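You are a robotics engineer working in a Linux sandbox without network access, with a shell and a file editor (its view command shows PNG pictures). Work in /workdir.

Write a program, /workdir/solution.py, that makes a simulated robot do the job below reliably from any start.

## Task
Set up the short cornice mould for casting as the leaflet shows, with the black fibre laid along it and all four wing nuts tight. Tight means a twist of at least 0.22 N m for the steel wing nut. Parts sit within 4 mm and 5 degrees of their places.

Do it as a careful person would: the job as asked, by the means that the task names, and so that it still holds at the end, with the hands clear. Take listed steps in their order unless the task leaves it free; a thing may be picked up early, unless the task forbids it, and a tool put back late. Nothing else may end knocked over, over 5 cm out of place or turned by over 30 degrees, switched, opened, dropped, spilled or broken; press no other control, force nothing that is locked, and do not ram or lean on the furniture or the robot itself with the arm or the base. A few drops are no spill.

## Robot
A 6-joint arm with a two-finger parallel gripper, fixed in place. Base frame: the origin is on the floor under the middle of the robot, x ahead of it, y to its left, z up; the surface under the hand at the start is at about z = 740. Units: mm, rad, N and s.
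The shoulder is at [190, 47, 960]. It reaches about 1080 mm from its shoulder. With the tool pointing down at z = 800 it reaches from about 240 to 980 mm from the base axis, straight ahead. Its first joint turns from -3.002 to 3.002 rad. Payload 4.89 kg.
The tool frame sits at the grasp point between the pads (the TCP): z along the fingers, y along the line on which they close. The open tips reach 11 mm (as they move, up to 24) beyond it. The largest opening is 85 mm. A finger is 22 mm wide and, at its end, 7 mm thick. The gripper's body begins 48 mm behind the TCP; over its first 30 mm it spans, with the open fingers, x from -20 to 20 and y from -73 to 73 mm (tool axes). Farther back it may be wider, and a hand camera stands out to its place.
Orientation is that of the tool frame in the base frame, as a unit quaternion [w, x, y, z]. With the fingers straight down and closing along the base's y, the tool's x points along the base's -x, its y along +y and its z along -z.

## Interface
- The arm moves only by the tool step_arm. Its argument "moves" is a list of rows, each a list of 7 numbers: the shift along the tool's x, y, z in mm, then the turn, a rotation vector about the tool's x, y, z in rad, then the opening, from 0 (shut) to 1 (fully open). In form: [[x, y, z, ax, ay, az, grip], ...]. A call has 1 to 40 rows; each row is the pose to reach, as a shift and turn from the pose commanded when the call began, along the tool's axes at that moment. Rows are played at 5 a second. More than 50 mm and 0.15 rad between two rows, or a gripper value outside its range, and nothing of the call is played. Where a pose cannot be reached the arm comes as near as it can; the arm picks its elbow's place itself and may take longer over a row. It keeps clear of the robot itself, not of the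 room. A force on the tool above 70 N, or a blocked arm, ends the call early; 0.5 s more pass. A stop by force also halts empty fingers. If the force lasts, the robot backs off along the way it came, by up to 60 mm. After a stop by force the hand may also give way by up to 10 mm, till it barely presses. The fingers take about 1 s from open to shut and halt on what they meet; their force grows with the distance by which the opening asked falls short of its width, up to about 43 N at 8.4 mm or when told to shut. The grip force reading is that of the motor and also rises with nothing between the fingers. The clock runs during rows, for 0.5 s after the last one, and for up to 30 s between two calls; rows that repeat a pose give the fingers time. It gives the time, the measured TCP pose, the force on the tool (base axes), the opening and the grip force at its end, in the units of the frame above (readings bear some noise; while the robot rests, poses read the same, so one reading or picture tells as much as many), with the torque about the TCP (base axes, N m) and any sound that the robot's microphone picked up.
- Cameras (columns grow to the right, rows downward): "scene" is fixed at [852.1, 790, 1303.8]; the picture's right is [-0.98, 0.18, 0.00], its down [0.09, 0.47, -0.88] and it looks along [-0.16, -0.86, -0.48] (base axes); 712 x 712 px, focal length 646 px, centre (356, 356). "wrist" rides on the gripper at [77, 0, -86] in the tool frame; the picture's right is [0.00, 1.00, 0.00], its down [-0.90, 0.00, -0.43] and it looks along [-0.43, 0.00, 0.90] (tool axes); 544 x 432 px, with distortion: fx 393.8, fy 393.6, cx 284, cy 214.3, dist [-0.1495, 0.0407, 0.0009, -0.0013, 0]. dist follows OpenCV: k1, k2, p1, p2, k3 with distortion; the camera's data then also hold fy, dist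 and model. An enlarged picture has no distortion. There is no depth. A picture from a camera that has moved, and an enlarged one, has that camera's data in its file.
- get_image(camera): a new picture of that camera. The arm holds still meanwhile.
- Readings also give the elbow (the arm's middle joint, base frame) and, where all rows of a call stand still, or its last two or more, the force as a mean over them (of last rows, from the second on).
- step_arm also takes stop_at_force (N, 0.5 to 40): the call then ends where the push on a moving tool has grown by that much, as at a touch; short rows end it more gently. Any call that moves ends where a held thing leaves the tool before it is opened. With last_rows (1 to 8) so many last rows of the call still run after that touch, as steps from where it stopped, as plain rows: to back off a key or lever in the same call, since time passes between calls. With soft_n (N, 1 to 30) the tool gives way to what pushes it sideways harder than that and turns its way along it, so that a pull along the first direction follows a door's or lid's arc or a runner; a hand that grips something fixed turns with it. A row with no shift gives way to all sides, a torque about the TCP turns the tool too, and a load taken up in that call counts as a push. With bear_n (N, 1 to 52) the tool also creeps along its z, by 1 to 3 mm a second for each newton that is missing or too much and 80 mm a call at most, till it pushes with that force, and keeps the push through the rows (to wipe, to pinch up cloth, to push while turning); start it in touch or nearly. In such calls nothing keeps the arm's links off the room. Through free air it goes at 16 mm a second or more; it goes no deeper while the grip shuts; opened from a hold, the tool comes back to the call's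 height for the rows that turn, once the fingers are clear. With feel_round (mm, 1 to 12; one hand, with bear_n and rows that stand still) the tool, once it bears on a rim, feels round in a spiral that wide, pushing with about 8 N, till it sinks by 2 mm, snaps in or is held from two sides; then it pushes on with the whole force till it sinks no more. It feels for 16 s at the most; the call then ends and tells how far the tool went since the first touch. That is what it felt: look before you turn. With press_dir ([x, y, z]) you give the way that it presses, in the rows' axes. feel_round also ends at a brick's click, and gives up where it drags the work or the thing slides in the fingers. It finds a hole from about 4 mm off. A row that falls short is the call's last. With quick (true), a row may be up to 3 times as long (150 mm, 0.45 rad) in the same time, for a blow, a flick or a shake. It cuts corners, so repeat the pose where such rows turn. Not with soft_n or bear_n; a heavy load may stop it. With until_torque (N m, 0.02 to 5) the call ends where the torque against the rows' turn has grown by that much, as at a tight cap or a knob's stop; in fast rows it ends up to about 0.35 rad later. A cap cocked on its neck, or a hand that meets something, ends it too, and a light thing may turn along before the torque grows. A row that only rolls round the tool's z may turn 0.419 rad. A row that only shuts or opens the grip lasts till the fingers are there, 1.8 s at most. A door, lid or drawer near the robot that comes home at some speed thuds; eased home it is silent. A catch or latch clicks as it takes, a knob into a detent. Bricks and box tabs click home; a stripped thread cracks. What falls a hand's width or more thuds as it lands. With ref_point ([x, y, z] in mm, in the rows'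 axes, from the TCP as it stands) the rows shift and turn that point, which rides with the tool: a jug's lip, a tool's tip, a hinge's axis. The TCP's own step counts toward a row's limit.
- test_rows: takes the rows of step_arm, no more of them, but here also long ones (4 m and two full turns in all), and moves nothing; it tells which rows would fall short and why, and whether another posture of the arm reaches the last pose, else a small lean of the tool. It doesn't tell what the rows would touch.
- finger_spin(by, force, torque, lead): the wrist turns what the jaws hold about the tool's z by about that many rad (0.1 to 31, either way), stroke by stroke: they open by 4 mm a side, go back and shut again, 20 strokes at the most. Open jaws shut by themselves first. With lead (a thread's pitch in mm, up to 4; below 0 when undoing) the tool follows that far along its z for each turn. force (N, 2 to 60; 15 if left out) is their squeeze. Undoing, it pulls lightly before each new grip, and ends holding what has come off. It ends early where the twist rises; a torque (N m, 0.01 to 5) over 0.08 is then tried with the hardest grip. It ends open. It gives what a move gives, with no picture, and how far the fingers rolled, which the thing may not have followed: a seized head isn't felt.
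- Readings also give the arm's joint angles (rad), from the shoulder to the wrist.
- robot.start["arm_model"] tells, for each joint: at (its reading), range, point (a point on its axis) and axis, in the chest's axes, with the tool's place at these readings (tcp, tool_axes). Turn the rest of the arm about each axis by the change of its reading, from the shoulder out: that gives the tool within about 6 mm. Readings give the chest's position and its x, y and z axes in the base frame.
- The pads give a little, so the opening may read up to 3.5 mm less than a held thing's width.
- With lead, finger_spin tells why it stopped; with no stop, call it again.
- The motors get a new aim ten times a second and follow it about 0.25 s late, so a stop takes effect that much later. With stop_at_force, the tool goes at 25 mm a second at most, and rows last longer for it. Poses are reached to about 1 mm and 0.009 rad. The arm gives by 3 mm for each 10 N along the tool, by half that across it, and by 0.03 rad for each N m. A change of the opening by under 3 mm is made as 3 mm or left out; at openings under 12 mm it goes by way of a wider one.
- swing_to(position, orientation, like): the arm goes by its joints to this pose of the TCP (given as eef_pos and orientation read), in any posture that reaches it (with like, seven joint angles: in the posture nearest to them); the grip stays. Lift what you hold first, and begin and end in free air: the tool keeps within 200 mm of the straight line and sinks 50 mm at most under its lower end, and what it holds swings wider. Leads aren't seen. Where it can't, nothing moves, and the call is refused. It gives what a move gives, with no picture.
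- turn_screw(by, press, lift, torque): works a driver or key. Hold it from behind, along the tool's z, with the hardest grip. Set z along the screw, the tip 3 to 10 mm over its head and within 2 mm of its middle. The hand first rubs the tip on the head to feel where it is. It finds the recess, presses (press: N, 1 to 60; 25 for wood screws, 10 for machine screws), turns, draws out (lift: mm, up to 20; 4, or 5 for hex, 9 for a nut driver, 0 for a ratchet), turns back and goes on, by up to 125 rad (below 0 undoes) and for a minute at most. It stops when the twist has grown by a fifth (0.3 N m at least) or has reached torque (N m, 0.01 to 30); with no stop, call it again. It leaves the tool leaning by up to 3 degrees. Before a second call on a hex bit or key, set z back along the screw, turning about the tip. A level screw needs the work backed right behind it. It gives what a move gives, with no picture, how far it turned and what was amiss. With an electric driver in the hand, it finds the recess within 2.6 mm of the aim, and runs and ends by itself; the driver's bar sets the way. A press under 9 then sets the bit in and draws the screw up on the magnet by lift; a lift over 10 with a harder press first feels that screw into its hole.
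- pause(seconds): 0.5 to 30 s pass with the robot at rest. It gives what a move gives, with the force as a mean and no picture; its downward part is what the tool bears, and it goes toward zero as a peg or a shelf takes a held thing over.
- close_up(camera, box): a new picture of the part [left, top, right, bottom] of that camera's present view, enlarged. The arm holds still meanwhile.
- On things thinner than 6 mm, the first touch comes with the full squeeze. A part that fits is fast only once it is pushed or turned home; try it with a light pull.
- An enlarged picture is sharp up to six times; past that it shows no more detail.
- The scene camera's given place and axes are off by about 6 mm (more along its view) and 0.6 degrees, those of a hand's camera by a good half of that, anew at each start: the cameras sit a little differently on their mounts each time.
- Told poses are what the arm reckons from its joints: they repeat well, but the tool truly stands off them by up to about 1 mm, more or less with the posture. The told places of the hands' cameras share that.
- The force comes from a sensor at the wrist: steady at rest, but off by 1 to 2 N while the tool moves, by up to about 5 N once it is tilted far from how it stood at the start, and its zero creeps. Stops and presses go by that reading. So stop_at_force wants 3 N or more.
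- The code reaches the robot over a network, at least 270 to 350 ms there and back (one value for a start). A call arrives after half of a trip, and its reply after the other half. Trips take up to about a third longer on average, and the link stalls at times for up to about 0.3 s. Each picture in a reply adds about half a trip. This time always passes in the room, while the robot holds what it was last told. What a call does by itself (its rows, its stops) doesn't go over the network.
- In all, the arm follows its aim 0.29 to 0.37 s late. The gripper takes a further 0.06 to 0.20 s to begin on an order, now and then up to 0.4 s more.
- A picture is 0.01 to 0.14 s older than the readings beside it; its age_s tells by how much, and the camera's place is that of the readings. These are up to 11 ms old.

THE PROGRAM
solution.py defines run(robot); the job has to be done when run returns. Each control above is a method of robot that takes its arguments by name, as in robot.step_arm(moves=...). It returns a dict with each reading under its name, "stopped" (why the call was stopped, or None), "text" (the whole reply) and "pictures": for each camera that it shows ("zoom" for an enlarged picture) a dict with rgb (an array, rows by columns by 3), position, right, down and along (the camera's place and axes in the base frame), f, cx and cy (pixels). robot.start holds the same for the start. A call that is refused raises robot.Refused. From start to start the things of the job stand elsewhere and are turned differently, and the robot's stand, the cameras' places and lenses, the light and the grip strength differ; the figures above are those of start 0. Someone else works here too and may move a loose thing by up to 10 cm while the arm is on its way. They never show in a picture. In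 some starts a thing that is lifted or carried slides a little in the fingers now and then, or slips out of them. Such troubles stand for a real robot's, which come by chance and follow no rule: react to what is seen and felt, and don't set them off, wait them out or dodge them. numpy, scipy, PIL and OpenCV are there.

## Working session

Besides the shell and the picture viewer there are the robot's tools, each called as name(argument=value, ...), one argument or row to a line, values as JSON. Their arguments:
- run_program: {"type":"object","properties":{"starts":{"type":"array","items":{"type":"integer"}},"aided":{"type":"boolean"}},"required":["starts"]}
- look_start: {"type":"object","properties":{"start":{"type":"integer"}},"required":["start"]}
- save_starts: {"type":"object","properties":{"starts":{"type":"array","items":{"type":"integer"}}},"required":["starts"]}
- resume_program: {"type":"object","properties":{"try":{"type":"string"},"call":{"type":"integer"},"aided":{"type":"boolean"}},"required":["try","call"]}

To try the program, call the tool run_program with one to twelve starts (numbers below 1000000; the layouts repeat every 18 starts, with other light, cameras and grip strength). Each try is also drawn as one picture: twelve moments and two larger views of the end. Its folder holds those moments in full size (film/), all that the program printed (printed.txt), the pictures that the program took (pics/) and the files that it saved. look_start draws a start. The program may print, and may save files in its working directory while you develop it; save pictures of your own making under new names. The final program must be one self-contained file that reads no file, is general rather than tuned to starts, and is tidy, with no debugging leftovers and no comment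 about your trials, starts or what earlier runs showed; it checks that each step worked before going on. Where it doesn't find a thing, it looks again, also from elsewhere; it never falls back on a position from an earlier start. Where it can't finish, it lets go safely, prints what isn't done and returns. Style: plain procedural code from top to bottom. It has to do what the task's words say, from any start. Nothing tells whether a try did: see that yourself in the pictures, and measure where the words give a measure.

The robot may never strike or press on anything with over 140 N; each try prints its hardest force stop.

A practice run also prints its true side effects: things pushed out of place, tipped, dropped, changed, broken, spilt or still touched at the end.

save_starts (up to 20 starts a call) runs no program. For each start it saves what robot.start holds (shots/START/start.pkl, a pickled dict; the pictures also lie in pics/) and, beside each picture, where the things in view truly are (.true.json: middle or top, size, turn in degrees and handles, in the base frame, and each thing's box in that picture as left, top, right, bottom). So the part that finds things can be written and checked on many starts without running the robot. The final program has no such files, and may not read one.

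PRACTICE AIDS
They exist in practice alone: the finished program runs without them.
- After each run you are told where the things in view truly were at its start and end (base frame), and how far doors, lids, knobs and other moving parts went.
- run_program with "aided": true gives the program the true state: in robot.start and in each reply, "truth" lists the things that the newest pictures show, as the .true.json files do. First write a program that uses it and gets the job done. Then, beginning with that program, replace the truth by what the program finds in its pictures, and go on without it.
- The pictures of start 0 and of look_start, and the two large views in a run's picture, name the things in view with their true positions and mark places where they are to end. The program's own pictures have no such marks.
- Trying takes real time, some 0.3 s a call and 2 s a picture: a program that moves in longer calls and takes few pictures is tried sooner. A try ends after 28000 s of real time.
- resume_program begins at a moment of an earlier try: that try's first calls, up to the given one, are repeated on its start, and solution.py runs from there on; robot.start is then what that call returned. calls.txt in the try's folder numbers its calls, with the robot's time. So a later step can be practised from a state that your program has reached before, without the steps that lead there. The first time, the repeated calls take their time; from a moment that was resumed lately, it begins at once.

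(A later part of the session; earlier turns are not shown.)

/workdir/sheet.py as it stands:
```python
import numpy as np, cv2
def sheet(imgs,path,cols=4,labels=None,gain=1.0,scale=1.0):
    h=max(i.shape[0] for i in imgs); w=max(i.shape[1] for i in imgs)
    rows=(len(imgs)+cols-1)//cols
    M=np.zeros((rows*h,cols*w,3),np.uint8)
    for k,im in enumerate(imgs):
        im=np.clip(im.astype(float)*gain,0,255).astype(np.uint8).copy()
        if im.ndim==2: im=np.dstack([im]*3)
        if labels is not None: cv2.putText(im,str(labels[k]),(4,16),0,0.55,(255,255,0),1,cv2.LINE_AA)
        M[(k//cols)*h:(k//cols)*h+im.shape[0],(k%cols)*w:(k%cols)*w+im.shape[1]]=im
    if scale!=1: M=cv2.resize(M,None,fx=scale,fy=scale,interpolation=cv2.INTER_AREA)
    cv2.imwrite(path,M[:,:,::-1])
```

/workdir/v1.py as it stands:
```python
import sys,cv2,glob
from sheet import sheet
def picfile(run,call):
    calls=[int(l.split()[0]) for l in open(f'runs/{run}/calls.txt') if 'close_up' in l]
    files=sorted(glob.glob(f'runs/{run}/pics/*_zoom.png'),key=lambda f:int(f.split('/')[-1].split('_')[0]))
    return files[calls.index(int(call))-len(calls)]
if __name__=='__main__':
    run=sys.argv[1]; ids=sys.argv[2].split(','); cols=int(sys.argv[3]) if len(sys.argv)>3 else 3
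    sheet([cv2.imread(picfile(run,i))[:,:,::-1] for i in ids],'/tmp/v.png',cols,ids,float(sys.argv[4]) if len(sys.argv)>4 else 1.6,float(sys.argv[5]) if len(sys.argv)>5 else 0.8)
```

```bash
cd /workdir && cat src/i_handle.py && cat x_wad2.py
```

```text
# ---------------------------------------------------------------- picking and placing

WAD_GRIP, WAD_PRESS = 27.0, 3.0


def pick(cell, plan):
    """Take a thing as planned and lift it; returns whether it is in the hand."""
    thing, grasp = plan.thing, plan.grasp
    print('  pick', thing.kind, 'cost', round(plan.cost, 1), 'at', (inverse(cell.bed.pose) @ thing.pose)[:3, 3], 'open', plan.opening, 'lean', round(grasp.lean, 2), 'G', grasp.pose[:3, 3], grasp.pose[:3, 2])  #dbg
    planned, views = thing.pose, []
    if thing.kind == "pin" and visit(cell, middle(thing), 200, lean=-0.25):
        views = [look(cell, outer_points(thing), 12)] * 2
    hover, _ = approach(cell, thing, closing_pose(cell, thing, grasp), plan.opening)
    if not travel(cell, hover, plan.opening):
        return retire(cell, thing)
    wide = look(cell)
    lost = strays(cell, wide, thing)
    if not lost and not refit(cell, thing, views + [wide if thing.kind in ("rule", "lath") else look(cell, outer_points(thing))]):
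        lost = [thing]
    for other in lost:
        look_again(cell, other)
    if lost or apart(planned, thing.pose)[1] > 0.3:
        return False
    tool = closing_pose(cell, thing, grasp)
    thing.tried.append(tool)
    hover, near = approach(cell, thing, tool, plan.opening)
    if not go(cell, near, step=20):
        return retire(cell, thing)
    trim(cell, near, (0, 0, 40))
    arrived = go(cell, moved(cell.aim, tool[:3, 3] - near[:3, 3]), stop_at_force=5)
    print('    down', arrived, (inverse(tool) @ cell.tool)[:3, 3], cell.force)  #dbg
    if not arrived and apart(cell.tool, tool)[0] > 2.5:
        go(cell, near)
        return retire(cell, thing)
    shut(cell, thing, grasp)
    print('    shut', cell.width, cell.squeeze, cell.force)  #dbg
    least = cell.opening + 2 if grasp.rough or thing.kind == "wad" else grasp.width - 6
    if not least < cell.width < grasp.width + (12 if grasp.rough else 4):
        jaws(cell, plan.opening)
        go(cell, near)
        return retire(cell, thing)
    held = grasp.pose if grasp.lean else inverse(thing.pose) @ cell.tool
    cell.held, cell.gripped = thing, cell.width
    cell.grasp = held if grasp.rough else squared(held, grasp.pose)
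    learn_depth(cell)
    if not go(cell, moved(cell.aim, 15 * EZ), step=5, stop_at_force=20) and gripping(cell):
        print('    STUCK', cell.force)  #dbg
        let_go(cell, thing.pose)
        return retire(cell, thing)
    rise(cell)
    return holding(cell)


def shut(cell, thing, grasp):
    """Shut the jaws on a thing. A wad that they hold only by its brim would be squeezed out by a hard grip."""
    if thing.kind == "wad" and grasp.rough:
        for opening in np.arange(grasp.width - 7, WAD_GRIP, -3.2):
            jaws(cell, opening)
            print('    squeeze', round(opening, 1), cell.width, cell.squeeze, cell.force)  #dbg
            if cell.width > opening + WAD_PRESS:
                return
    jaws(cell, WAD_GRIP if thing.kind == "wad" else 0)


def squared(held, planned):
    """The grasp once the pads have centred the thing and turned it flat against them."""
    change = inverse(planned) @ held
    return planned @ frame(change[:3, 3] * (1, 0, 1), turn(turn_of(change) * EY))


def retire(cell, thing):
    """After a failed approach: find the thing anew."""
    print('    retire', cell.stopped)  #dbg
    look_again(cell, thing)
    return False


def gripping(cell):
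    return cell.width > max(cell.gripped - 6, cell.opening + 1.5)


def holding(cell, view=None):
    """Check the grasp. A thing that has turned in the fingers is put down; one that has slipped out is looked for."""
    thing = cell.held
    thing.pose = cell.tool @ inverse(cell.grasp)
    if gripping(cell):
        measure_grasp(cell, view)
        return True
    jaws(cell, cell.opening)
    print('    LOST', thing.kind, cell.width, (inverse(cell.bed.pose) @ thing.pose)[:3, 3])  #dbg
    if cell.width > cell.opening + 2:
        cell.gripped = cell.width
        rise(cell)
        park(cell)
    else:
        cell.held, cell.shaken = None, True
        thing.pose = moved(thing.pose, EZ * (cell.table - outer_points(thing)[:, 2].min()))
        look_again(cell, thing)
    return False


def bring(cell, goal, height):
    """Carry the held thing to a height over a goal; returns whether it got there."""
    for _ in range(3):
        arrived = travel(cell, above(cell, goal @ cell.grasp, height))
        if not holding(cell):
            return False
        if arrived:
            return True
        height += 25
    return False


def let_go(cell, pose):
    """Open the fingers a little and draw them off a thing that rests at a pose."""
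    thing = cell.held
    jaws(cell, cell.gripped + (13 if thing.kind == "wad" else 9))
    thing.pose, thing.examined, cell.held = pose, False, None
    hover, near = approach(cell, thing, cell.aim, cell.opening)
    play(cell, line(cell.aim, near, 10) + line(near, hover, 20) + [hover])


def set_down(cell, goals):
    """Put the held thing down at the best of some poses; returns whether it got there."""
    thing = cell.held
    choice = best_goal(cell, thing.kind, cell.grasp, cell.gripped, goals, surroundings(cell, floor=-3))
    if choice is None:
        return False
    goal = choice[1]
    if not bring(cell, goal, max(30, cell.table + CRUISE - lowest(solids(goal, SHAPES[thing.kind]["boxes"])))):
        return False
    go(cell, moved(goal @ cell.grasp, 10 * EZ), step=15)
    if not holding(cell):
        return False
    if thing.kind in BARS:
        trim(cell, moved(goal @ cell.grasp, 6 * EZ))
    lower(cell, goal, 0.3, 3)
    let_go(cell, frame(np.r_[(cell.tool @ inverse(cell.grasp))[:2, 3], goal[2, 3]], goal[:3, :3]))
    return True


def park(cell):
    """Put the held thing on a free spot of the table, or, failing that, down where it is."""
    thing = cell.held
    parked = any(set_down(cell, goals) or not cell.held for goals in parking(cell, thing))
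    if not parked:
        go(cell, moved(cell.aim, -250 * EZ), step=5, stop_at_force=4)
        let_go(cell, cell.tool @ inverse(cell.grasp))
    if not thing.examined and (thing.kind in ("nut", "pin") or not parked):
        look_again(cell, thing)


def plan_fetch(cell, thing):
    return next(filter(None, (plan_pick(cell, thing, goals, True) for goals in parking(cell, thing))), None)


def without(cell, things):
    """The cell as it would be with some things gone."""
    return SimpleNamespace(**{**vars(cell), "things": [one for one in cell.things if all(one is not gone for gone in things)]})


def obstacle(cell, thing, cost):
    """A loose neighbour without which a thing could be taken at less than some cost, if there is one."""
    near = [(gap(bulk(thing), bulk(other), 150), other) for other in cell.things
            if other.kind in ENTRY and other is not thing and not other.placed]
    for distance, other in sorted(near, key=lambda pair: pair[0])[:4]:
        plan = distance < 150 and plan_pick(without(cell, [other]), thing, fetching=True)
        if plan and plan.cost < cost:
            return other
    return None


def fetch(cell, thing, make_room=True):
    """Carry a thing to where it is easier to take, after what is in the way; returns whether there was a way to do that."""
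    plan = plan_fetch(cell, thing)
    if make_room and (plan is None or plan.cost > FETCH + 8):
        other = obstacle(cell, thing, plan.cost - 2 if plan else np.inf)
        if other and fetch(cell, other, False):
            plan = plan_fetch(cell, thing)
    print('  fetch', thing.kind, bool(plan))  #dbg
    if plan and pick(cell, plan):
        park(cell)
    return plan is not None


def take(cell, kind, goals):
    """Get a loose thing of a kind into the hand, held so that it can be let go at one of the goals.

    One that has been moved or dropped comes first, as it may lie in the way.
    """
    for _ in range(16):
        loose = [thing for thing in cell.things if thing.kind == kind and not thing.placed]
        if not loose:
            if not look_again(cell, new_thing(cell, kind, cell.bed.pose @ shift(0, 0, -PLATE))):
                return False
            continue
        for group in ([thing for thing in loose if thing.odd], loose):
            plans = [plan for plan in (plan_pick(cell, thing, goals(thing)) for thing in group) if plan]
            if plans and pick(cell, min(plans, key=lambda plan: plan.cost)):
                return True
            if plans or any(fetch(cell, thing) for thing in group):
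                break
        else:
            return False
    return False


def align(cell, place, height):
    """Hold the thing at a height over its seat, as measured in one picture with what it is to rest on."""
    thing = cell.held
    for _ in range(2):
        tool = moved(seat(cell, place), height * EZ) @ cell.grasp
        go(cell, tool, step=15)
        thing.pose = cell.tool @ inverse(cell.grasp)
        view = look(cell, np.vstack([outer_points(thing), carry(seat(cell, place), (0, 0, 20))]), 20)
        if not holding(cell, view):
            return False
        for under in [under.thing for under, _ in place.rests]:
            pose, share, _ = fit(SHAPES[under.kind], under.pose, [view], (0.4, 0.4, 0.2, 0, 0, 0.002), (1.5, 0.8),
                                 blockers(cell, under))
            print('    under', under.kind, round(share, 2), (inverse(under.pose) @ pose)[:3, 3])  #dbg
            if share > 0.6:
                under.pose = pose
        distance, angle = apart(tool, moved(seat(cell, place), height * EZ) @ cell.grasp)
        if distance < 2 and angle < 0.02:
            break
    trim(cell, moved(seat(cell, place), height * EZ) @ cell.grasp, inverse(cell.grasp)[:3, 3])
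    print('    aligned', (inverse(seat(cell, place)) @ cell.tool @ inverse(cell.grasp))[:3, 3], 1000 * turn_of(inverse(seat(cell, place)) @ cell.tool @ inverse(cell.grasp)))  #dbg
    return True


def height_over(cell, goal):
    return (cell.tool @ inverse(cell.grasp))[2, 3] - goal[2, 3]


def lower(cell, goal, height, force):
    """Lower the held thing till it is at a height over a goal, or touches; returns how high it then is."""
    go(cell, moved(cell.aim, (height - height_over(cell, goal)) * EZ), step=2.5, stop_at_force=force)
    print('    lower', height, (inverse(goal) @ cell.tool @ inverse(cell.grasp))[:3, 3], cell.force, cell.moment, bool(cell.stopped))  #dbg
    return height_over(cell, goal)


def insert(cell, place):
    """Put the held thing into its seat; returns whether it was let go there."""
    thing, entry = cell.held, ENTRY[place.kind]
    choice = best_goal(cell, thing.kind, cell.grasp, cell.gripped, variants(thing.kind, seat(cell, place)), surroundings(cell))
    if choice is None:
        return False
    cell.grasp = inverse(seat(cell, place)) @ choice[1] @ cell.grasp
    if not bring(cell, seat(cell, place), entry + 35):
        return False
    for _ in range(3):
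        if not align(cell, place, entry + 7):
            return False
        goal, upright = seat(cell, place), cell.aim[:3, :3]
        room = place_cost(cell, thing.kind, cell.grasp, cell.gripped, goal, surroundings(cell))
        if room is None:
            break
        height = lower(cell, goal, room[1] - 1.5 * (room[1] == 0), 3.5)
        if not gripping(cell):
            return holding(cell)
        if entry and height > max(entry - 5, room[1] + 2):
            play(cell, [cell.aim] * 3, bear_n=6, feel_round=3, press_dir=(-cell.aim[2, :3]).tolist())
            print('    felt', (inverse(goal) @ cell.tool @ inverse(cell.grasp))[:3, 3], cell.force, cell.text[-300:].split('\n')[-1])  #dbg
            go(cell, frame(cell.tool[:3, 3], upright))
            if not holding(cell):
                return False
            height = max(carry(thing.pose, [x * EX for _, x in place.rests] + [0 * EX])[:, 2]) - goal[2, 3]
        if entry and room[1] + 2 < height < entry - 3:
            height = lower(cell, goal, room[1], 7)
        if not entry or height < max(room[1] + 2.5, entry - 25):
            let_go(cell, goal)
            return True
        go(cell, frame(cell.tool[:3, 3] + (entry + 7 - height) * EZ, upright), step=8)
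    rise(cell)
    return False


def seated(cell, place, thing, slack=1.0):
    """Whether a thing is at its place. A wad's height is hard to tell."""
    error = inverse(cell.bed.pose @ place.pose) @ nearest_variant(thing.kind, thing.pose, cell.bed.pose @ place.pose)
    offset = error[:3, 3] * (1, 1, 0.3 if thing.kind == "wad" else 1)
    return np.linalg.norm(offset) < 3.2 * slack and abs(heading(error[:3, 0])) < 0.06 * slack and error[2, 2] > 0.98


def inspect(cell, place, thing, slack=1.0):
    """Measure a thing at its place; returns whether it sits there."""
    thing.pose = nearest_variant(thing.kind, thing.pose, cell.bed.pose @ place.pose)
    views = [look(cell, outer_points(thing), 15)]
    if visit(cell, middle(thing), 300 if thing.kind in ("rule", "lath") else 190, lean=0.3):
        views.append(look(cell, outer_points(thing), 15))
    give = (3, 3, 1, 0.1, 0.05, 0.1) if thing.kind == "wad" else (3, 1.5, 0.4, 0.01, 0.002, 0.01)
    pose, share, _ = fit(SHAPES[thing.kind], thing.pose, views, give, (5, 3, 2, 1), blockers(cell, thing))
    if share < 0.85 and thing.kind != "wad":
        raised, better, _ = fit(SHAPES[thing.kind], moved(thing.pose, 5 * EZ), views, (3, 2, 6, 0.03, 0.05, 0.01),
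                                (9, 5, 3, 2, 1), blockers(cell, thing))
        print('    raised', round(share, 2), round(better, 2), (inverse(cell.bed.pose @ place.pose) @ raised)[:3, 3])  #dbg
        if better > share + 0.08:
            pose, share = raised, better
    error = inverse(cell.bed.pose @ place.pose) @ pose  #dbg
    print('    inspect', place.name, round(share, 2), error[:3, 3], np.degrees(turn_of(error)))  #dbg
    if share > 0.7:
        thing.pose = grooved(cell, pose, views, thing) if thing.kind == "rule" else pose
    elif look_again(cell, thing):
        thing.pose = nearest_variant(thing.kind, thing.pose, cell.bed.pose @ place.pose)
    else:
        return False
    return seated(cell, place, thing, slack)


def fill(cell, place):
    """Get a thing to its place, trying again where that fails."""
    for _ in range(6):
        if not take(cell, place.kind, lambda thing: variants(place.kind, seat(cell, place))):
            return False
        thing = cell.held
        if not insert(cell, place) and cell.held:
            park(cell)
        elif seated(cell, place, thing, 2) and inspect(cell, place, thing):
            thing.placed, place.thing = True, thing
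            return True
        thing.odd = True
    return False

_shut, _closing = shut, closing_pose
def run(robot):
    global shut, closing_pose
    cell, places = connect(robot), mould()
    find_bed(cell); survey(cell)
    rng = np.random.default_rng(int(abs(sum(robot.start['eef_pos']))*10)+CFG.get('seed',0)); res={}
    wads=[t for t in hemmed_in(cell,places) if t.kind=='wad']
    homes=[t.pose for t in wads]
    for trial in range(CFG['trials']):
        k=(trial//len(CFG['modes']))%len(wads); thing,home=wads[k],homes[k]
        if not any(thing is t for t in cell.things): continue
        mode=CFG['modes'][trial%len(CFG['modes'])]; thing.tried=[]
        at_home=apart(thing.pose,home)[0]<12
        if at_home and trial>=1: thing.pose=thing.pose@shift(*rng.normal(size=2)*1.2,0)@spin(EZ,rng.normal()*0.03); thing.examined=thing.odd=False
        plan=plan_pick(cell,thing,[(0,home)],True)
        if not plan:
            if not fetch(cell,thing): print('RESULT noplan'); res.setdefault('noplan',[]).append('x')
            continue
        if 'full' in mode: shut=lambda c,t,g: jaws(c,WAD_GRIP)
        if 'low' in mode:
            def closing_pose(cell,thing,grasp):
                tool=_closing(cell,thing,grasp)
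                return moved(tool,EZ*(cell.table+0.0-lowest(solids(tool,hand_boxes(grasp.width)[5:]))))
        before=thing.pose; print('TRIAL',trial,mode)
        ok=pick(cell,plan); shut,closing_pose=_shut,_closing
        if not thing.tried: continue
        r='pick' if not ok else 'ok'
        if ok:
            travel(cell,above(cell,moved(cell.aim,-100*unit(cell.aim[:3,3]*(1,1,0))),100))
            if not holding(cell): r='carry'
            else:
                cell.shaken=False
                if not set_down(cell,[(0,home)]) and cell.held: park(cell)
                if cell.shaken: r='carry'
        print('RESULT',mode,k,round(np.degrees(np.arccos(-(before@plan.grasp.pose)[2,2]))),round(plan.grasp.width),r,round(np.linalg.norm(thing.pose[:2,3]-before[:2,3])))
        res.setdefault(mode,[]).append(r[0])
    print({k:''.join(v) for k,v in res.items()})
```

```bash
cd /workdir && cat src/b_shapes.py | sed -n 60,118p && cat fin.sh mk.sh && cat t10.py && grep -n "TRIAL\|pick\|shut\|LOST\|retire\|RESULT\|found\|again" runs/053_start126/log.txt | head -30
```

```text
         (36.5, 0.9, -0.2, 3.9, 5.5, 2.1)]
TEARDROP = [(x + side * slant, y + side * width) for side in SIDES for x, slant, y, width, _, _ in OVALS[::-side]]
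SLOPE = point(0, np.cos(np.pi / 3), np.sin(np.pi / 3))
SHEET = [point(a * 210, 0, 6) + b * SLOPE for a, b in ((-1, 0), (1, 0), (1, 300), (-1, 300))]

SHAPES = {
    "bed": shape(
        prism(rectangle(200, 100), 2, -PLATE, 0),
        [(s, EZ, 3.2, False) for s in STUDS]
        + [(point(a * 190.8, b * 50, 0.1), EZ, 4.0, False) for a in SIDES for b in SIDES],
        [(s * (1, 1, 0), s - EZ, 3.9, 3.9) for s in STUDS],
        [box(200, 100, (-PLATE, 0))] + [box(150, y, (0, z)) for y, z in CORE]
        + [box(4, 4, (-STUD_TOP, 0)) + s for s in STUDS]),
    "rule": shape(
        prism(mirrored([(180, -15), (180, 15), (164, 15), (164, 8), (150.3, 8), (150.3, 15)]),
              2, 0, RULE_TOP),
        [(point(a * STUD_X, 0, z), n * EZ, 4.6, True) for a in SIDES for z, n in ((RULE_TOP, 1), (0, -1))]
        + [(point(a * PEG_X, 0, 54), EZ, 2.1, False) for a in SIDES],
        [(point(a * PEG_X, 0, RULE_TOP), point(a * PEG_X, 0, 53), 3, 3) for a in SIDES],
        [box(150.3, 15, (0, RULE_TOP)), box(180, (-15, 8), (0, RULE_TOP))]
        + [box((a * 164, a * 180), 15, (0, RULE_TOP)) for a in SIDES]
        + [box(3, 3, (RULE_TOP, 54)) + a * PEG_X * EX for a in SIDES]),
    "grooves": shape(
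        [(point(a * x, y, RULE_TOP), point(a * u, v, RULE_TOP), EZ, EZ) for a in SIDES
         for x, y, u, v in ((150.3, 14, 150.3, 9), (151.3, 8, 163, 8), (164, 9, 164, 14))]),
    "stop": shape(
        prism([(b, a) for a, b in reversed(mirrored(
            [(65, 0), (65, 48), (49.3, 48), (49.3, NOTCH_Z), (32.9, NOTCH_Z), (32.9, 48)]))], 1, -6, 6),
        boxes=[box(65, 6, (0, NOTCH_Z)), box(33, 6, (0, 48))]
        + [box((a * 49, a * 65), 6, (0, 48)) for a in SIDES]),
    "lath": shape(prism(rectangle(174, 7), 2, 0, 20), boxes=[box(174, 7, (0, 20))]),
    "bridge": shape(
        prism([(b, a) for a, b in reversed(mirrored(
            [(60, 16), (60, 0), (87, 0), (87, BRIDGE_TOP)]))], 1, -9, 9),
        [(point(a * x, 0, z), n * EZ, r, True) for a in SIDES for x, r, low in ((STUD_Y, 3.8, 0), (PIN_Y, 3.2, 16))
         for z, n in ((BRIDGE_TOP, 1), (low, -1))],
        boxes=[box(87, 9, (16, BRIDGE_TOP))] + [box((a * 60, a * 87), 9, (0, 16)) for a in SIDES]),
    "pin": shape(
        rings=[(47 * EZ, EZ, 6.5, False), (32 * EZ, -EZ, 6.9, False), (0 * EZ, -EZ, 2.8, False)],
        cones=[(0 * EZ, 32 * EZ, 3, 3), (32 * EZ, 46 * EZ, 7, 7)],
        boxes=[box(3, 3, (0, 32)), box(7, 7, (32, 47))]),
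    "nut": shape(
        [e for a in SIDES for e in prism([(z, a * x) for x, z in WING[::-a]], 1, -1.5, 1.5)],
        [(0 * EZ, -EZ, 7.5, False), (0 * EZ, -EZ, 4.2, True), (9.4 * EZ, EZ, 6.2, False), (9.4 * EZ, EZ, 4.2, True)],
        [(0 * EZ, 9.4 * EZ, 7.5, 6.2)],
        [box(6.5, 6.5, (0, 9.4))] + [box((a * 6, a * 20.6), 1.5, (2, 19)) for a in SIDES]),
    "wad": shape(
        body=[(x + slant * np.cos(a), y + width * np.cos(a), np.clip(z + height * np.sin(a), 0.5, 19.5))
              for x, slant, y, width, z, height in OVALS for a in np.arange(12) * np.pi / 6],
        boxes=[box((-36, 22), 12, (0, 15)), box((-26, 6), 19, (0, 12)), box((-24, 10), 13, (0, 19)),
               box((22, 37), 6, (0, 12))]),
    "rack": shape(prism(rectangle(85, 21), 2, 0, 40), boxes=[box(85, 21, (0, 40))]),
    "berth": shape(boxes=[box(330, (135, 450), (-PLATE, 120)), box(330, (200, 450), (-PLATE, 270))]),
    "leaflet": shape(
        [(a, b, -SLOPE * EY, EZ) for a, b in zip(SHEET, np.roll(SHEET, -1, 0))],
        boxes=[box(211, (0, 220), (0, 6))]
        + [box(211, (y, y + 16), (y * 1.73, y * 1.73 + 26)) for y in range(0, 150, 10)] + [box(20, (100, 220), (0, 200))]),
}

#!/bin/bash
# final-format build
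cd /workdir; cat src/*.py | grep -v '#dbg$' | python3 -c "
import sys,re
print(re.sub(r'\n+(# -{20})',r'\n\n\n\1',sys.stdin.read()),end='')" > solution.py; python3 -m py_compile solution.py; wc -l solution.py
#!/bin/bash
# mk.sh upto extra.py : build solution.py from src parts (letters <= upto) plus a dev script
cd /workdir; : > solution.py
for f in src/*.py; do b=$(basename $f); [[ "${b:0:1}" > "$1" ]] || cat $f >> solution.py; done
shift; for f in "$@"; do cat $f >> solution.py; done
python3 -m py_compile solution.py
from dev import *
g=load(); globals().update(g)
np.set_printoptions(suppress=True,precision=1,linewidth=200)
def mkcell(L):
    D=pickle.load(open(f'data/{L}.pkl','rb'))
    st=dict(D['start'],pictures={'wrist':D['lens']})
    cell=connect(SimpleNamespace(start=st))
    cell.things=[SimpleNamespace(kind=k,pose=p,fixed=False,misses=[],tried=[],placed=False,odd=False,examined=False) for k,p in pickle.load(open(f'data/things{L}.pkl','rb'))]
    cell.bed=cell.things[0]; cell.table=cell.bed.pose[2,3]-18
    return cell
if __name__=='__main__':
  for L in [int(a) for a in sys.argv[1:]] or range(18):
    cell=mkcell(L); t0=time.time(); out=[]
    for pl in mould():
        goals=stands(cell) if pl.kind=='nut' else variants(pl.kind,seat(cell,pl))
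        C=[t for t in cell.things if t.kind==pl.kind and not t.fixed]
        P=[p for p in (plan_pick(cell,t,goals) for t in C) if p]; tag=''
        if not P: P=[p for p in (plan_pick(cell,t,next(parking(cell,t)),True) for t in C) if p]; tag='FETCH '
        if P:
            p=min(P,key=lambda p:p.cost); t=p.thing
            tool=closing_pose(cell,t,p.grasp); tilt=np.degrees(np.arccos(min(1,-tool[2,2])))
            if tag:
                t1=time.time(); S=next(parking(cell,t)); b=best_goal(cell,t.kind,p.grasp.pose,p.grasp.width,S,surroundings(cell,t,floor=-3)); tag+=f'{len(S)} {b and (inverse(cell.bed.pose)@b[1])[:2,3]} '
            if tag or tilt>25 or p.opening-p.grasp.width<9 or p.cost>4.5 or p.grasp.lean: out.append(f"{tag}{pl.kind}:c{p.cost:.1f} t{tilt:.0f} l{np.degrees(p.grasp.lean):.0f} w{p.grasp.width:.0f}+{p.opening-p.grasp.width:.0f} x{p.grasp.pose[0,3]:.0f}")
        else:
            t=C[0]; out.append(f"**{pl.kind} NONE at {(inverse(cell.bed.pose)@t.pose)[:2,3]} r={np.linalg.norm(t.pose[:2,3]-[60,0]):.0f}**")
        t.fixed=True; t.pose=seat(cell,pl); pl.thing=t
    print(L,f'{time.time()-t0:.0f}s',' | '.join(out),flush=True)
3:  found rack 0.7 0.65 [379.6  25.2 -17.5] up [ 0. -0.  1.]
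7:  found rule 0.77 0.91 [  -2.2 -223.6  -18. ] up [-0. -0.  1.]
11:  found rule 0.72 0.85 [  11.3 -162.9  -17.8] up [-0. -0.  1.]
12:  found lath 0.82 0.93 [250.4 -35.9 -18.1] up [ 0. -0.  1.]
13:  found lath 0.73 0.86 [298.4 -71.3 -17.8] up [ 0. -0.  1.]
14:  found bridge 0.75 0.96 [-249.1   37.   -17.1] up [-0.  0.  1.]
15:  found bridge 0.75 0.96 [-321.9   34.3  -17.3] up [0. 0. 1.]
16:  found stop 0.64 0.9 [-129.6 -122.1  -17.7] up [-0.  0.  1.]
17:  found stop 0.54 0.92 [-240.9 -186.4  -18.1] up [0. 0. 1.]
18:  found wad 0.82 0.89 [-321.6 -141.2  -17.6] up [0. 0. 1.]
19:  found wad 0.81 0.96 [-442.4 -107.   -17.8] up [-0. -0.  1.]
20:  found wad 0.8 0.99 [-382.9  150.2  -17.9] up [-0.  0.  1.]
21:  found pin 0.95 1.0 [ 219.  -250.   -15.6] up [-0.   0.4  0.9]
22:  found pin 0.93 0.8 [341.   77.5 -16.1] up [ 0. -0.  1.]
23:  found pin 0.91 0.86 [122.8 136.8 -18.1] up [-0.  0.  1.]
24:  found pin 0.89 0.94 [283.3 205.8 -17.9] up [ 0. -0.  1.]
25:  found nut 0.82 0.86 [491.9 -78.5 -10.9] up [0. 1. 0.]
26:  found nut 0.84 0.81 [577.2 -92.2 -10.8] up [0. 1. 0.]
27:  found nut 0.81 0.82 [462.4  66.3 -10.5] up [0. 1. 0.]
28:  found nut 0.73 0.82 [ 384.4 -160.1  -10.5] up [0. 1. 0.]
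29:TRIAL 0 full
30:  pick wad cost 21.8 at [-382.9  150.2  -17.9] open 85.0 lean 0.0 G [ 1.1 10.4 21.9] [-0.2 -0.6 -0.8]
32:  look again wad
37:RESULT noplan
39:RESULT noplan
41:RESULT noplan
43:RESULT noplan
45:RESULT noplan
47:RESULT noplan
49:RESULT noplan
```

```bash
cd /workdir && cat src/k_run.py src/h_look.py
```

```text
# ---------------------------------------------------------------- the job

def hemmed_in(cell, places):
    """The loose things that lie where an earlier part is to go, or could no longer be taken when their turn comes."""
    later, stuck = SimpleNamespace(**vars(cell)), []
    kinds = list(dict.fromkeys(place.kind for place in places))
    for step, kind in enumerate(kinds):
        built = [SimpleNamespace(kind=place.kind, pose=cell.bed.pose @ place.pose)
                 for place in places if place.kind in kinds[:step]]
        for thing in [thing for thing in cell.things if thing.kind == kind]:
            later.things = built + [other for other in cell.things if other.kind not in kinds[:step + 1]]
            if any(gap(bulk(thing), bulk(part)) < 2 for part in built) or plan_pick(later, thing) is None:
                stuck.append(thing)
    return stuck


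def prepare(cell, places):
    """Find the bed and the parts, and move those that are hemmed in; returns whether the bed was found."""
    if not find_bed(cell):
        return False
    survey(cell)
    for _ in range(4):
        if not any([fetch(cell, thing) for thing in hemmed_in(cell, places)]):
            break
    return True


def take_off(cell, place):
    """Take a part off the mould again; returns whether that worked."""
    thing = place.thing
    place.done = thing.placed = False
    for _ in range(3):
        if on_mould(cell, thing):
            fetch(cell, thing)
    return not on_mould(cell, thing)


def on_mould(cell, thing):
    known = any(other is thing for other in cell.things)
    return known and (abs(carry(inverse(cell.bed.pose), middle(thing))[:2]) < (200, 100)).all()


def dig_out(cell, places):
    """Get at a part that has fallen into the mould, by taking off what covers it; returns whether that worked."""
    covers = [place for place in places[::-1] if place.done and place.kind in ("pin", "bridge", "lath")]
    for thing in [thing for thing in cell.things if thing.odd and not thing.placed and on_mould(cell, thing)]:
        for count in range(1, len(covers) + 1):
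            if plan_pick(without(cell, [place.thing for place in covers[:count]]), thing, fetching=True):
                return all(take_off(cell, place) for place in covers[:count]) and fetch(cell, thing)
    return False


def review(cell, places):
    """Check that the parts which merely lie on the mould are still in place; where not, they are to be laid anew."""
    cell.shaken = False
    for number, place in enumerate(places):
        if place.done and place.kind in ("wad", "lath") and not inspect(cell, place, place.thing, 1.4):
            place.done = place.thing.placed = False
            place.thing.odd = True
            for later in places[:number:-1]:
                if later.done and later.kind != place.kind:
                    take_off(cell, later)


def build(cell, places):
    """Fill the places in their order. Where one can't be filled, that is tried anew before giving up."""
    failures = 0
    for _ in range(len(places) + 16):
        place = next((place for place in places if not place.done), None)
        if place is None or failures > 2:
            return
        checkpoint(cell, places, place)  #dbg
        place.done = fasten(cell, place) if place.kind == "nut" else fill(cell, place)
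        if not place.done and not dig_out(cell, places):
            print('FAILED', place.name)  #dbg
            failures += 1
        if cell.shaken or all(place.done for place in places):
            review(cell, places)


def run(robot):
    cell, places = connect(robot), mould()
    if prepare(cell, places):
        build(cell, places)
    if cell.held:
        park(cell)
    go(cell, above(cell, cell.aim, 120))
    missing = [place.name for place in places if not place.done]
    print("Not done: " + ", ".join(missing) if missing else "The mould is set up.")

# ---------------------------------------------------------------- looking round

SURE = {"rack": 0.45, "rule": 0.4, "lath": 0.42, "bridge": 0.35, "stop": 0.3, "wad": 0.62, "pin": 0.4, "nut": 0.65}


def new_thing(cell, kind, pose):
    thing = SimpleNamespace(kind=kind, pose=pose, placed=False, odd=False, examined=False, tried=[])
    cell.things.append(thing)
    return thing


def forget(cell, thing):
    cell.things = [other for other in cell.things if other is not thing]


def middle(thing):
    boxes = SHAPES[thing.kind]["boxes"]
    return carry(thing.pose, (boxes.min((0, 1)) + boxes.max((0, 1))) / 2)


def outer_points(thing):
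    return carry(thing.pose, corners(SHAPES[thing.kind]["boxes"]).reshape(-1, 3))


def visit(cell, target, distance, roll=None, lean=None):
    """Take the hand camera to where it sees a point; returns whether it got there."""
    tool = vantage(cell, target, distance, roll, lean)
    return tool is not None and travel(cell, tool, None if cell.held else 85)


def find_bed(cell):
    """Find the bed, and use it to learn how the hand camera really sits on its mount."""
    picture = cell.robot.start["pictures"]["scene"]
    spots = [pose[:3, 3] for _, _, pose in bed_guesses(as_view(picture, camera_frame(picture)))]
    spots += [cell.pivots[0] * (1, 1, 0) + turn(EZ * yaw) @ point(680, 0, TABLE) for yaw in (0, -0.7, 0.7, -1.4, 1.4)]
    for spot in spots:
        if visit(cell, spot, 520):
            first = look(cell)
            _, share, pose = bed_guesses(first)[0]
            if share > 0.76:
                break
    else:
        return False
    pose[2, 3] = TABLE + PLATE
    cell.bed = new_thing(cell, "bed", fit(SHAPES["bed"], pose, [first], (10, 10, 0, 0, 0, 0.1), (6, 3, 2))[0])
    cell.berth = new_thing(cell, "berth", cell.bed.pose)
    stops = list(zip(np.linspace(-2.7, 2.7, 8), (0.35, -0.2, 0, 0.35, -0.2, 0.35, 0, -0.2), (0, 2, 3, 1, 2, 0, 1, 3)))
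    wide, close = [], []
    for roll, lean, stud in stops[::-1] if cell.joints[5] > 0 else stops:
        ends = carry(cell.bed.pose, [STUDS[stud], STUDS[stud] * (1, 1, 0)])
        if visit(cell, ends[0], 190, roll, lean):
            wide.append(look(cell))
            close.append(look(cell, ends, 25))
    play_room = (4, 4, 6, 0.01, 0.01, 0.01)
    pose, _, rough = fit(SHAPES["bed"], cell.bed.pose, [first] + wide, (10, 10, 3, 0, 0, 0.1), (16, 10, 6, 3), (), play_room)
    views = [dict(view, eye=view["eye"] @ rough) for view in wide + close]
    cell.bed.pose, share, fine = fit(SHAPES["bed"], pose, views, (10, 10, 10, 0, 0, 0.1), (3, 2, 1, 0.6), (), play_room)
    cell.correction = rough @ fine
    cell.table = cell.bed.pose[2, 3] - PLATE
    print('bed', cell.bed.pose[:3, 3], np.degrees(heading(cell.bed.pose[:3, 0])), share, cell.correction[:3, 3])  #dbg
    return share > 0.7


def sweep(cell, nudge=0.0):
    """Pictures of the whole table."""
    views = []
    for x, y in ((-150, -150), (-450, -150), (-450, 130), (-170, 100), (170, 100), (450, 150), (450, -130), (150, -150)):
        if visit(cell, carry(cell.bed.pose, (x + nudge, y + nudge, -PLATE)), 400):
            views.append(look(cell))
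        if y == 100 and visit(cell, carry(cell.bed.pose, (0.6 * x, 230, 120)), 380, lean=-0.2):
            views.append(look(cell))
    return views


def gather(cell, views, grid):
    """Find whatever is still missing; returns whether all things are known."""
    for kind, count in COUNTS.items():
        while sum(thing.kind == kind for thing in cell.things) < count:
            score, share, pose = find(cell, kind, views, grid)
            print('  found', kind, round(float(score), 2), round(float(share), 2), (inverse(cell.bed.pose) @ pose)[:3, 3], 'up', pose[2, :3])  #dbg
            if score < SURE[kind] or share < 0.45:
                break
            new_thing(cell, kind, pose)
    return all(sum(thing.kind == kind for thing in cell.things) == count for kind, count in COUNTS.items())


def whole_table(cell):
    return chart(cell.bed.pose @ shift(0, 40, -PLATE), (660, 340), 2)


def survey(cell):
    """Find the leaflet and every loose thing, looking again from elsewhere for any that is missing."""
    views = []
    for nudge in (0, 60, -60):
        views += sweep(cell, nudge)
        cell.wood = wood_colour(cell.bed.pose, views)
        if cell.berth:
            pose, share = find_leaflet(cell, views)
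            print('leaflet', (inverse(cell.bed.pose) @ pose)[:3, 3], share)  #dbg
            if share > 0.7:
                forget(cell, cell.berth)
                cell.berth = None
                new_thing(cell, "leaflet", pose)
        if gather(cell, views, whole_table(cell)):
            return


def orbit(cell, target, distance, points=None, margin=0):
    """Pictures of a spot from three sides, enlarged to some points if any are given."""
    rolls = (2.1, 0, -2.1) if cell.joints[5] > 0 else (-2.1, 0, 2.1)
    return [look(cell, points, margin) for roll in rolls if visit(cell, target, distance, roll, -0.2)]


def record_mould(cell):
    """Keep pictures of the mould, on which a wing nut that has fallen shows only as a change."""
    cell.before = [view for x in (-100, 100) for view in orbit(cell, carry(cell.bed.pose, (x, 0, 20)), 290)]


def mould_changes(cell, thing):
    views = [(look(cell), before) for before in cell.before if travel(cell, before["tool"], 85)]
    return [layer_of(view, novelty(view, before, cell.bed.pose[2, 3] + 25) * (0.3 + 0.7 * tint(cell, view, "nut")),
                     masks(cell, ("nut",), thing)) for view, before in views]


def searches(cell, thing):
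    """Layers and grids in which to look for a thing: near where it was, on the mould, and all over the table."""
    spot, alike = np.r_[middle(thing)[:2], cell.table], masks(cell, lookalikes(thing.kind), thing)
    known = masks(cell, SHAPES, thing) if thing.kind == "nut" else alike
    yield layers(cell, orbit(cell, spot, 380), thing.kind, known), chart(frame(spot), (280, 280), 2.5)
    if thing.kind == "nut" and cell.before:
        yield mould_changes(cell, thing), chart(cell.bed.pose @ shift(0, 0, -PLATE), (240, 140), 2.5)
    for nudge, left_out in ((0, known), (60, alike)):
        yield layers(cell, sweep(cell, nudge), thing.kind, left_out), whole_table(cell)


def sightings(cell, thing):
    """Poses at which a thing seems to lie, each looked at closely, with the share of its outline that was found."""
    length, cell.relief = np.ptp(skin(thing.kind), axis=0).max(), relief(cell, thing)
    for stack, grid in searches(cell, thing):
        for guess, score in suspects(cell, thing, stack, grid) if stack else ():
            print('    suspect', (inverse(cell.bed.pose) @ guess)[:3, 3], round(float(score), 2))  #dbg
            if score < 0.33:
                break
            points = carry(guess, skin(thing.kind))
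            views = orbit(cell, points.mean(0), 170 + 0.5 * length, points, 15)
            if views:
                close = layers(cell, views, thing.kind, masks(cell, lookalikes(thing.kind), thing))
                yield recognise(cell, thing, guess, stack + close, views)


def look_again(cell, thing):
    """Find a thing anew that isn't where it was, or as it was; returns whether it was found."""
    print('  look again', thing.kind)  #dbg
    rise(cell)
    best, (least, sure) = 0.0, {"wad": (0.5, 0.62), "nut": (0.72, 0.79), "pin": (0.6, 0.75)}.get(thing.kind, (0.66, 0.75))
    for pose, share in sightings(cell, thing):
        print('    seen', round(share, 2), (inverse(cell.bed.pose) @ pose)[:3, 3], 'up', np.round(pose[2, :3], 2).tolist(), 'yaw', round(np.degrees(heading((inverse(cell.bed.pose) @ pose)[:3, 0]))))  #dbg
        if share > best:
            best, found = share, pose
        if best > sure:
            break
    if best < least:
        forget(cell, thing)
        return False
    thing.pose, thing.odd, thing.examined = levelled(thing.kind, found), True, True
    return True


def levelled(kind, pose):
    """The pose set straight, where it is nearly so."""
    up = pose[:3, np.argmax(abs(pose[2, :3]))]
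    slant = np.cross(up * np.sign(up[2]), EZ)
    if np.linalg.norm(slant) > {"wad": 0.15, "nut": 0.06, "pin": 0.03}.get(kind, 0.012):
        return pose
    centre = frame(carry(pose, skin(kind).mean(0)))
    return centre @ frame(axes=turn(slant)) @ inverse(centre) @ pose


def rise(cell):
    """Lift the hand, and what it holds, above all that stands on the table."""
    height, others = max(0, cell.table + CRUISE + 10 - lowest(carried(cell, cell.aim, cell.width))), surroundings(cell)
    while height < 120 and gap(carried(cell, moved(cell.aim, height * EZ), cell.width), others) < 10:
        height += 10
    if height > 1:
        go(cell, above(cell, cell.aim, height), step=25)


def presence(cell, thing, view):
    """How far a picture shows a thing's colour where it should be; None if that spot is out of sight."""
    boxes = SHAPES[thing.kind]["boxes"]
    shares = np.linspace(0.15, 0.85, 9)[:, None, None]
    centres, lengths = boxes.mean(1), (boxes[:, 1] - boxes[:, 0]) * EX
    points = carry(thing.pose, (centres + (shares - 0.5) * lengths).reshape(-1, 3))
    pixels, depth = project(view, points)
    seen = in_sight(view, points, blockers(cell, thing), 1)
    if seen.sum() < max(4, 0.2 * len(points)):
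        return None
    blur = int(4 * view["f"] / depth.mean()) + 1
    return sample(cv2.dilate(tint(cell, view, thing.kind), np.ones((blur, blur))), pixels[seen]).mean()


def strays(cell, view, target):
    """The loose things round a target that a picture shows not to be where they were."""
    near = [thing for thing in cell.things if thing.kind in COUNTS and not thing.placed and not thing.examined
            and gap(bulk(thing), solids(frame(middle(target)), box(1, 1, 1)[None]), 200) < 170]
    levels = [(presence(cell, thing, view), thing) for thing in near]
    print('    presence', [(t.kind, round(float(v), 2)) for v, t in levels if v is not None and v < 0.6])  #dbg
    return [thing for level, thing in levels if level is not None and level < 0.25]


def refit(cell, thing, views):
    """Measure a thing that lies loose; returns whether the pictures show it as it was."""
    pose, share = settle(cell, thing.kind, thing.pose, views, (6, 3, 2, 1), thing)
    if thing.kind == "pin":
        free, better, _ = fit(SHAPES["pin"], thing.pose, views, (3, 3, 3, 0.1, 0.1, 0.1), (5, 3, 2, 1), blockers(cell, thing))
        if better > share + 0.08:
            pose, share = free, better
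    print('    refit', thing.kind, round(share, 2), (inverse(thing.pose) @ pose)[:3, 3], 1000 * turn_of(inverse(thing.pose) @ pose))  #dbg
    if share > (0.65 if thing.kind == "wad" else 0.79):
        thing.pose = pose
        return True
    return thing.examined and share > 0.4 and apart(pose, thing.pose)[0] < 3


def sight_held(cell, view):
    """The pose in which a picture shows the held thing, which may have slid or swung between the pads."""
    thing, closing = cell.held, abs(cell.grasp[:3, 1])
    form = SHAPES[thing.kind]
    if thing.kind == "wad" and closing[1] > 0.9:
        form = dict(form, body=form["body"] * (1, min(1, (cell.width + 2.5) / 42), 1))
    expected = cell.tool @ inverse(cell.grasp)
    expected = moved(expected, cell.depth_error * unit(expected[:3, 3] - view["eye"][:3, 3]))
    give = np.r_[0.6 + 4 * (1 - closing), 0.015 + 0.1 * closing + 0.15 * EZ * (thing.kind == "wad")]
    pose, share, _ = fit(form, expected, [view], give * 0.4, (2, 1, 0.6))
    pads = cell.tool @ shift(0, 0, tip(cell.width) - 10)
    for swing, reach in ((0, 4), (0, 9), (-0.12, 6), (0.12, 6), (-0.25, 6), (0.25, 6), (-0.4, 6), (0.4, 6)):
        if share < 0.85 and (thing.kind != "wad" or share < 0.5 and not swing):
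            start = pads @ spin(EY, swing) @ inverse(pads) @ expected
            slid, better, _ = fit(form, start, [view], give, (reach, reach * 0.6, 2, 1, 0.6))
            if better > share + 0.07:
                pose, share = slid, better
    print('    in hand', thing.kind, round(share, 2), (inverse(expected) @ pose)[:3, 3], 1000 * turn_of(inverse(expected) @ pose), 'w', cell.width)  #dbg
    if apart(pose, expected)[0] > 2.6 or apart(pose, expected)[1] > 0.05: print('    SLID', thing.kind, cell.robot.n, round(share, 2), (pose - expected)[:3, 3], 1000 * turn_of(inverse(expected) @ pose))  #dbg
    return pose if share > 0.45 else expected


def learn_depth(cell):
    """One picture tells a small thing's distance poorly: learn its error while the thing still rests."""
    cell.depth_error = 0.0
    if cell.held.kind in ("nut", "pin", "wad"):
        view = look(cell, outer_points(cell.held), 14)
        eye, resting_at = view["eye"][:3, 3], (cell.tool @ inverse(cell.grasp))[:3, 3]
        for _ in range(2):
            cell.depth_error = np.linalg.norm(sight_held(cell, view)[:3, 3] - eye) - np.linalg.norm(resting_at - eye)
        print('    depth error', cell.depth_error)  #dbg


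def measure_grasp(cell, view=None):
    """Measure how the thing sits in the fingers."""
    thing = cell.held
    view = view or look(cell, outer_points(thing), 14)
    pose = sight_held(cell, view)
    thing.pose = moved(pose, -cell.depth_error * unit(pose[:3, 3] - view["eye"][:3, 3]))
    cell.grasp = inverse(thing.pose) @ cell.tool
```

```bash
cd /workdir && sed -n 28,38p runs/053_start126/log.txt; tail -15 runs/053_start126/calls.txt | cut -c1-200; ls runs/053_start126 runs/053_start126/pics | tail -30; cat v2.py
```

```text
  found nut 0.73 0.82 [ 384.4 -160.1  -10.5] up [0. 1. 0.]
TRIAL 0 full
  pick wad cost 21.8 at [-382.9  150.2  -17.9] open 85.0 lean 0.0 G [ 1.1 10.4 21.9] [-0.2 -0.6 -0.8]
      [pic 48 ]    presence [('wad', 0.0)]
  look again wad
      [pic 51 ]      [pic 53 ]      [pic 55 ]    suspect [-435.6  178.4   12.1] 0.79
      [pic 57 ]      [pic 59 ]      [pic 61 ]    recognise wad [(1.19, 0.82), (1.08, 0.73), (1.18, 0.81), (1.02, 0.68), (1.07, 0.73), (1.0, 0.66), (0.79, 0.59), (0.9, 0.59), (0.99, 0.69), (0.85, 0.58)]
    seen 0.82 [-441.5  181.2  -16.4] up [-0.03, -0.04, 1.0] yaw -107
  fetch wad False
RESULT noplan
  fetch wad False
47 100.6 s step_arm
48 101.0 s close_up
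49 102.5 s step_arm
50 105.6 s step_arm
51 105.9 s close_up
52 110.2 s step_arm
53 110.6 s close_up
54 115.4 s step_arm
55 115.7 s close_up
56 118.7 s step_arm
57 119.0 s close_up
58 123.3 s step_arm
59 123.7 s close_up
60 128.5 s step_arm
61 128.8 s close_up
039_zoom.json
039_zoom.png
042_zoom.json
042_zoom.png
045_zoom.json
045_zoom.png
047_zoom.json
047_zoom.png
050_zoom.json
050_zoom.png
052_zoom.json
052_zoom.png
055_zoom.json
055_zoom.png
057_zoom.json
057_zoom.png
060_zoom.json
060_zoom.png
063_zoom.json
063_zoom.png
066_zoom.json
066_zoom.png
068_zoom.json
068_zoom.png
071_zoom.json
071_zoom.png
073_zoom.json
073_zoom.png
076_zoom.json
076_zoom.png
import cv2,sys
from v1 import picfile
from sheet import sheet
L=[(a.split(':')[0],int(i)) for a in sys.argv[2:] for i in a.split(':')[1].split(',')]
cols,gain,scale=[float(x) for x in sys.argv[1].split(',')]
sheet([cv2.imread(picfile(r,i))[:,:,::-1] for r,i in L],'/tmp/v.png',int(cols),[f'{r[4:]} {i}' for r,i in L],gain,scale)
```

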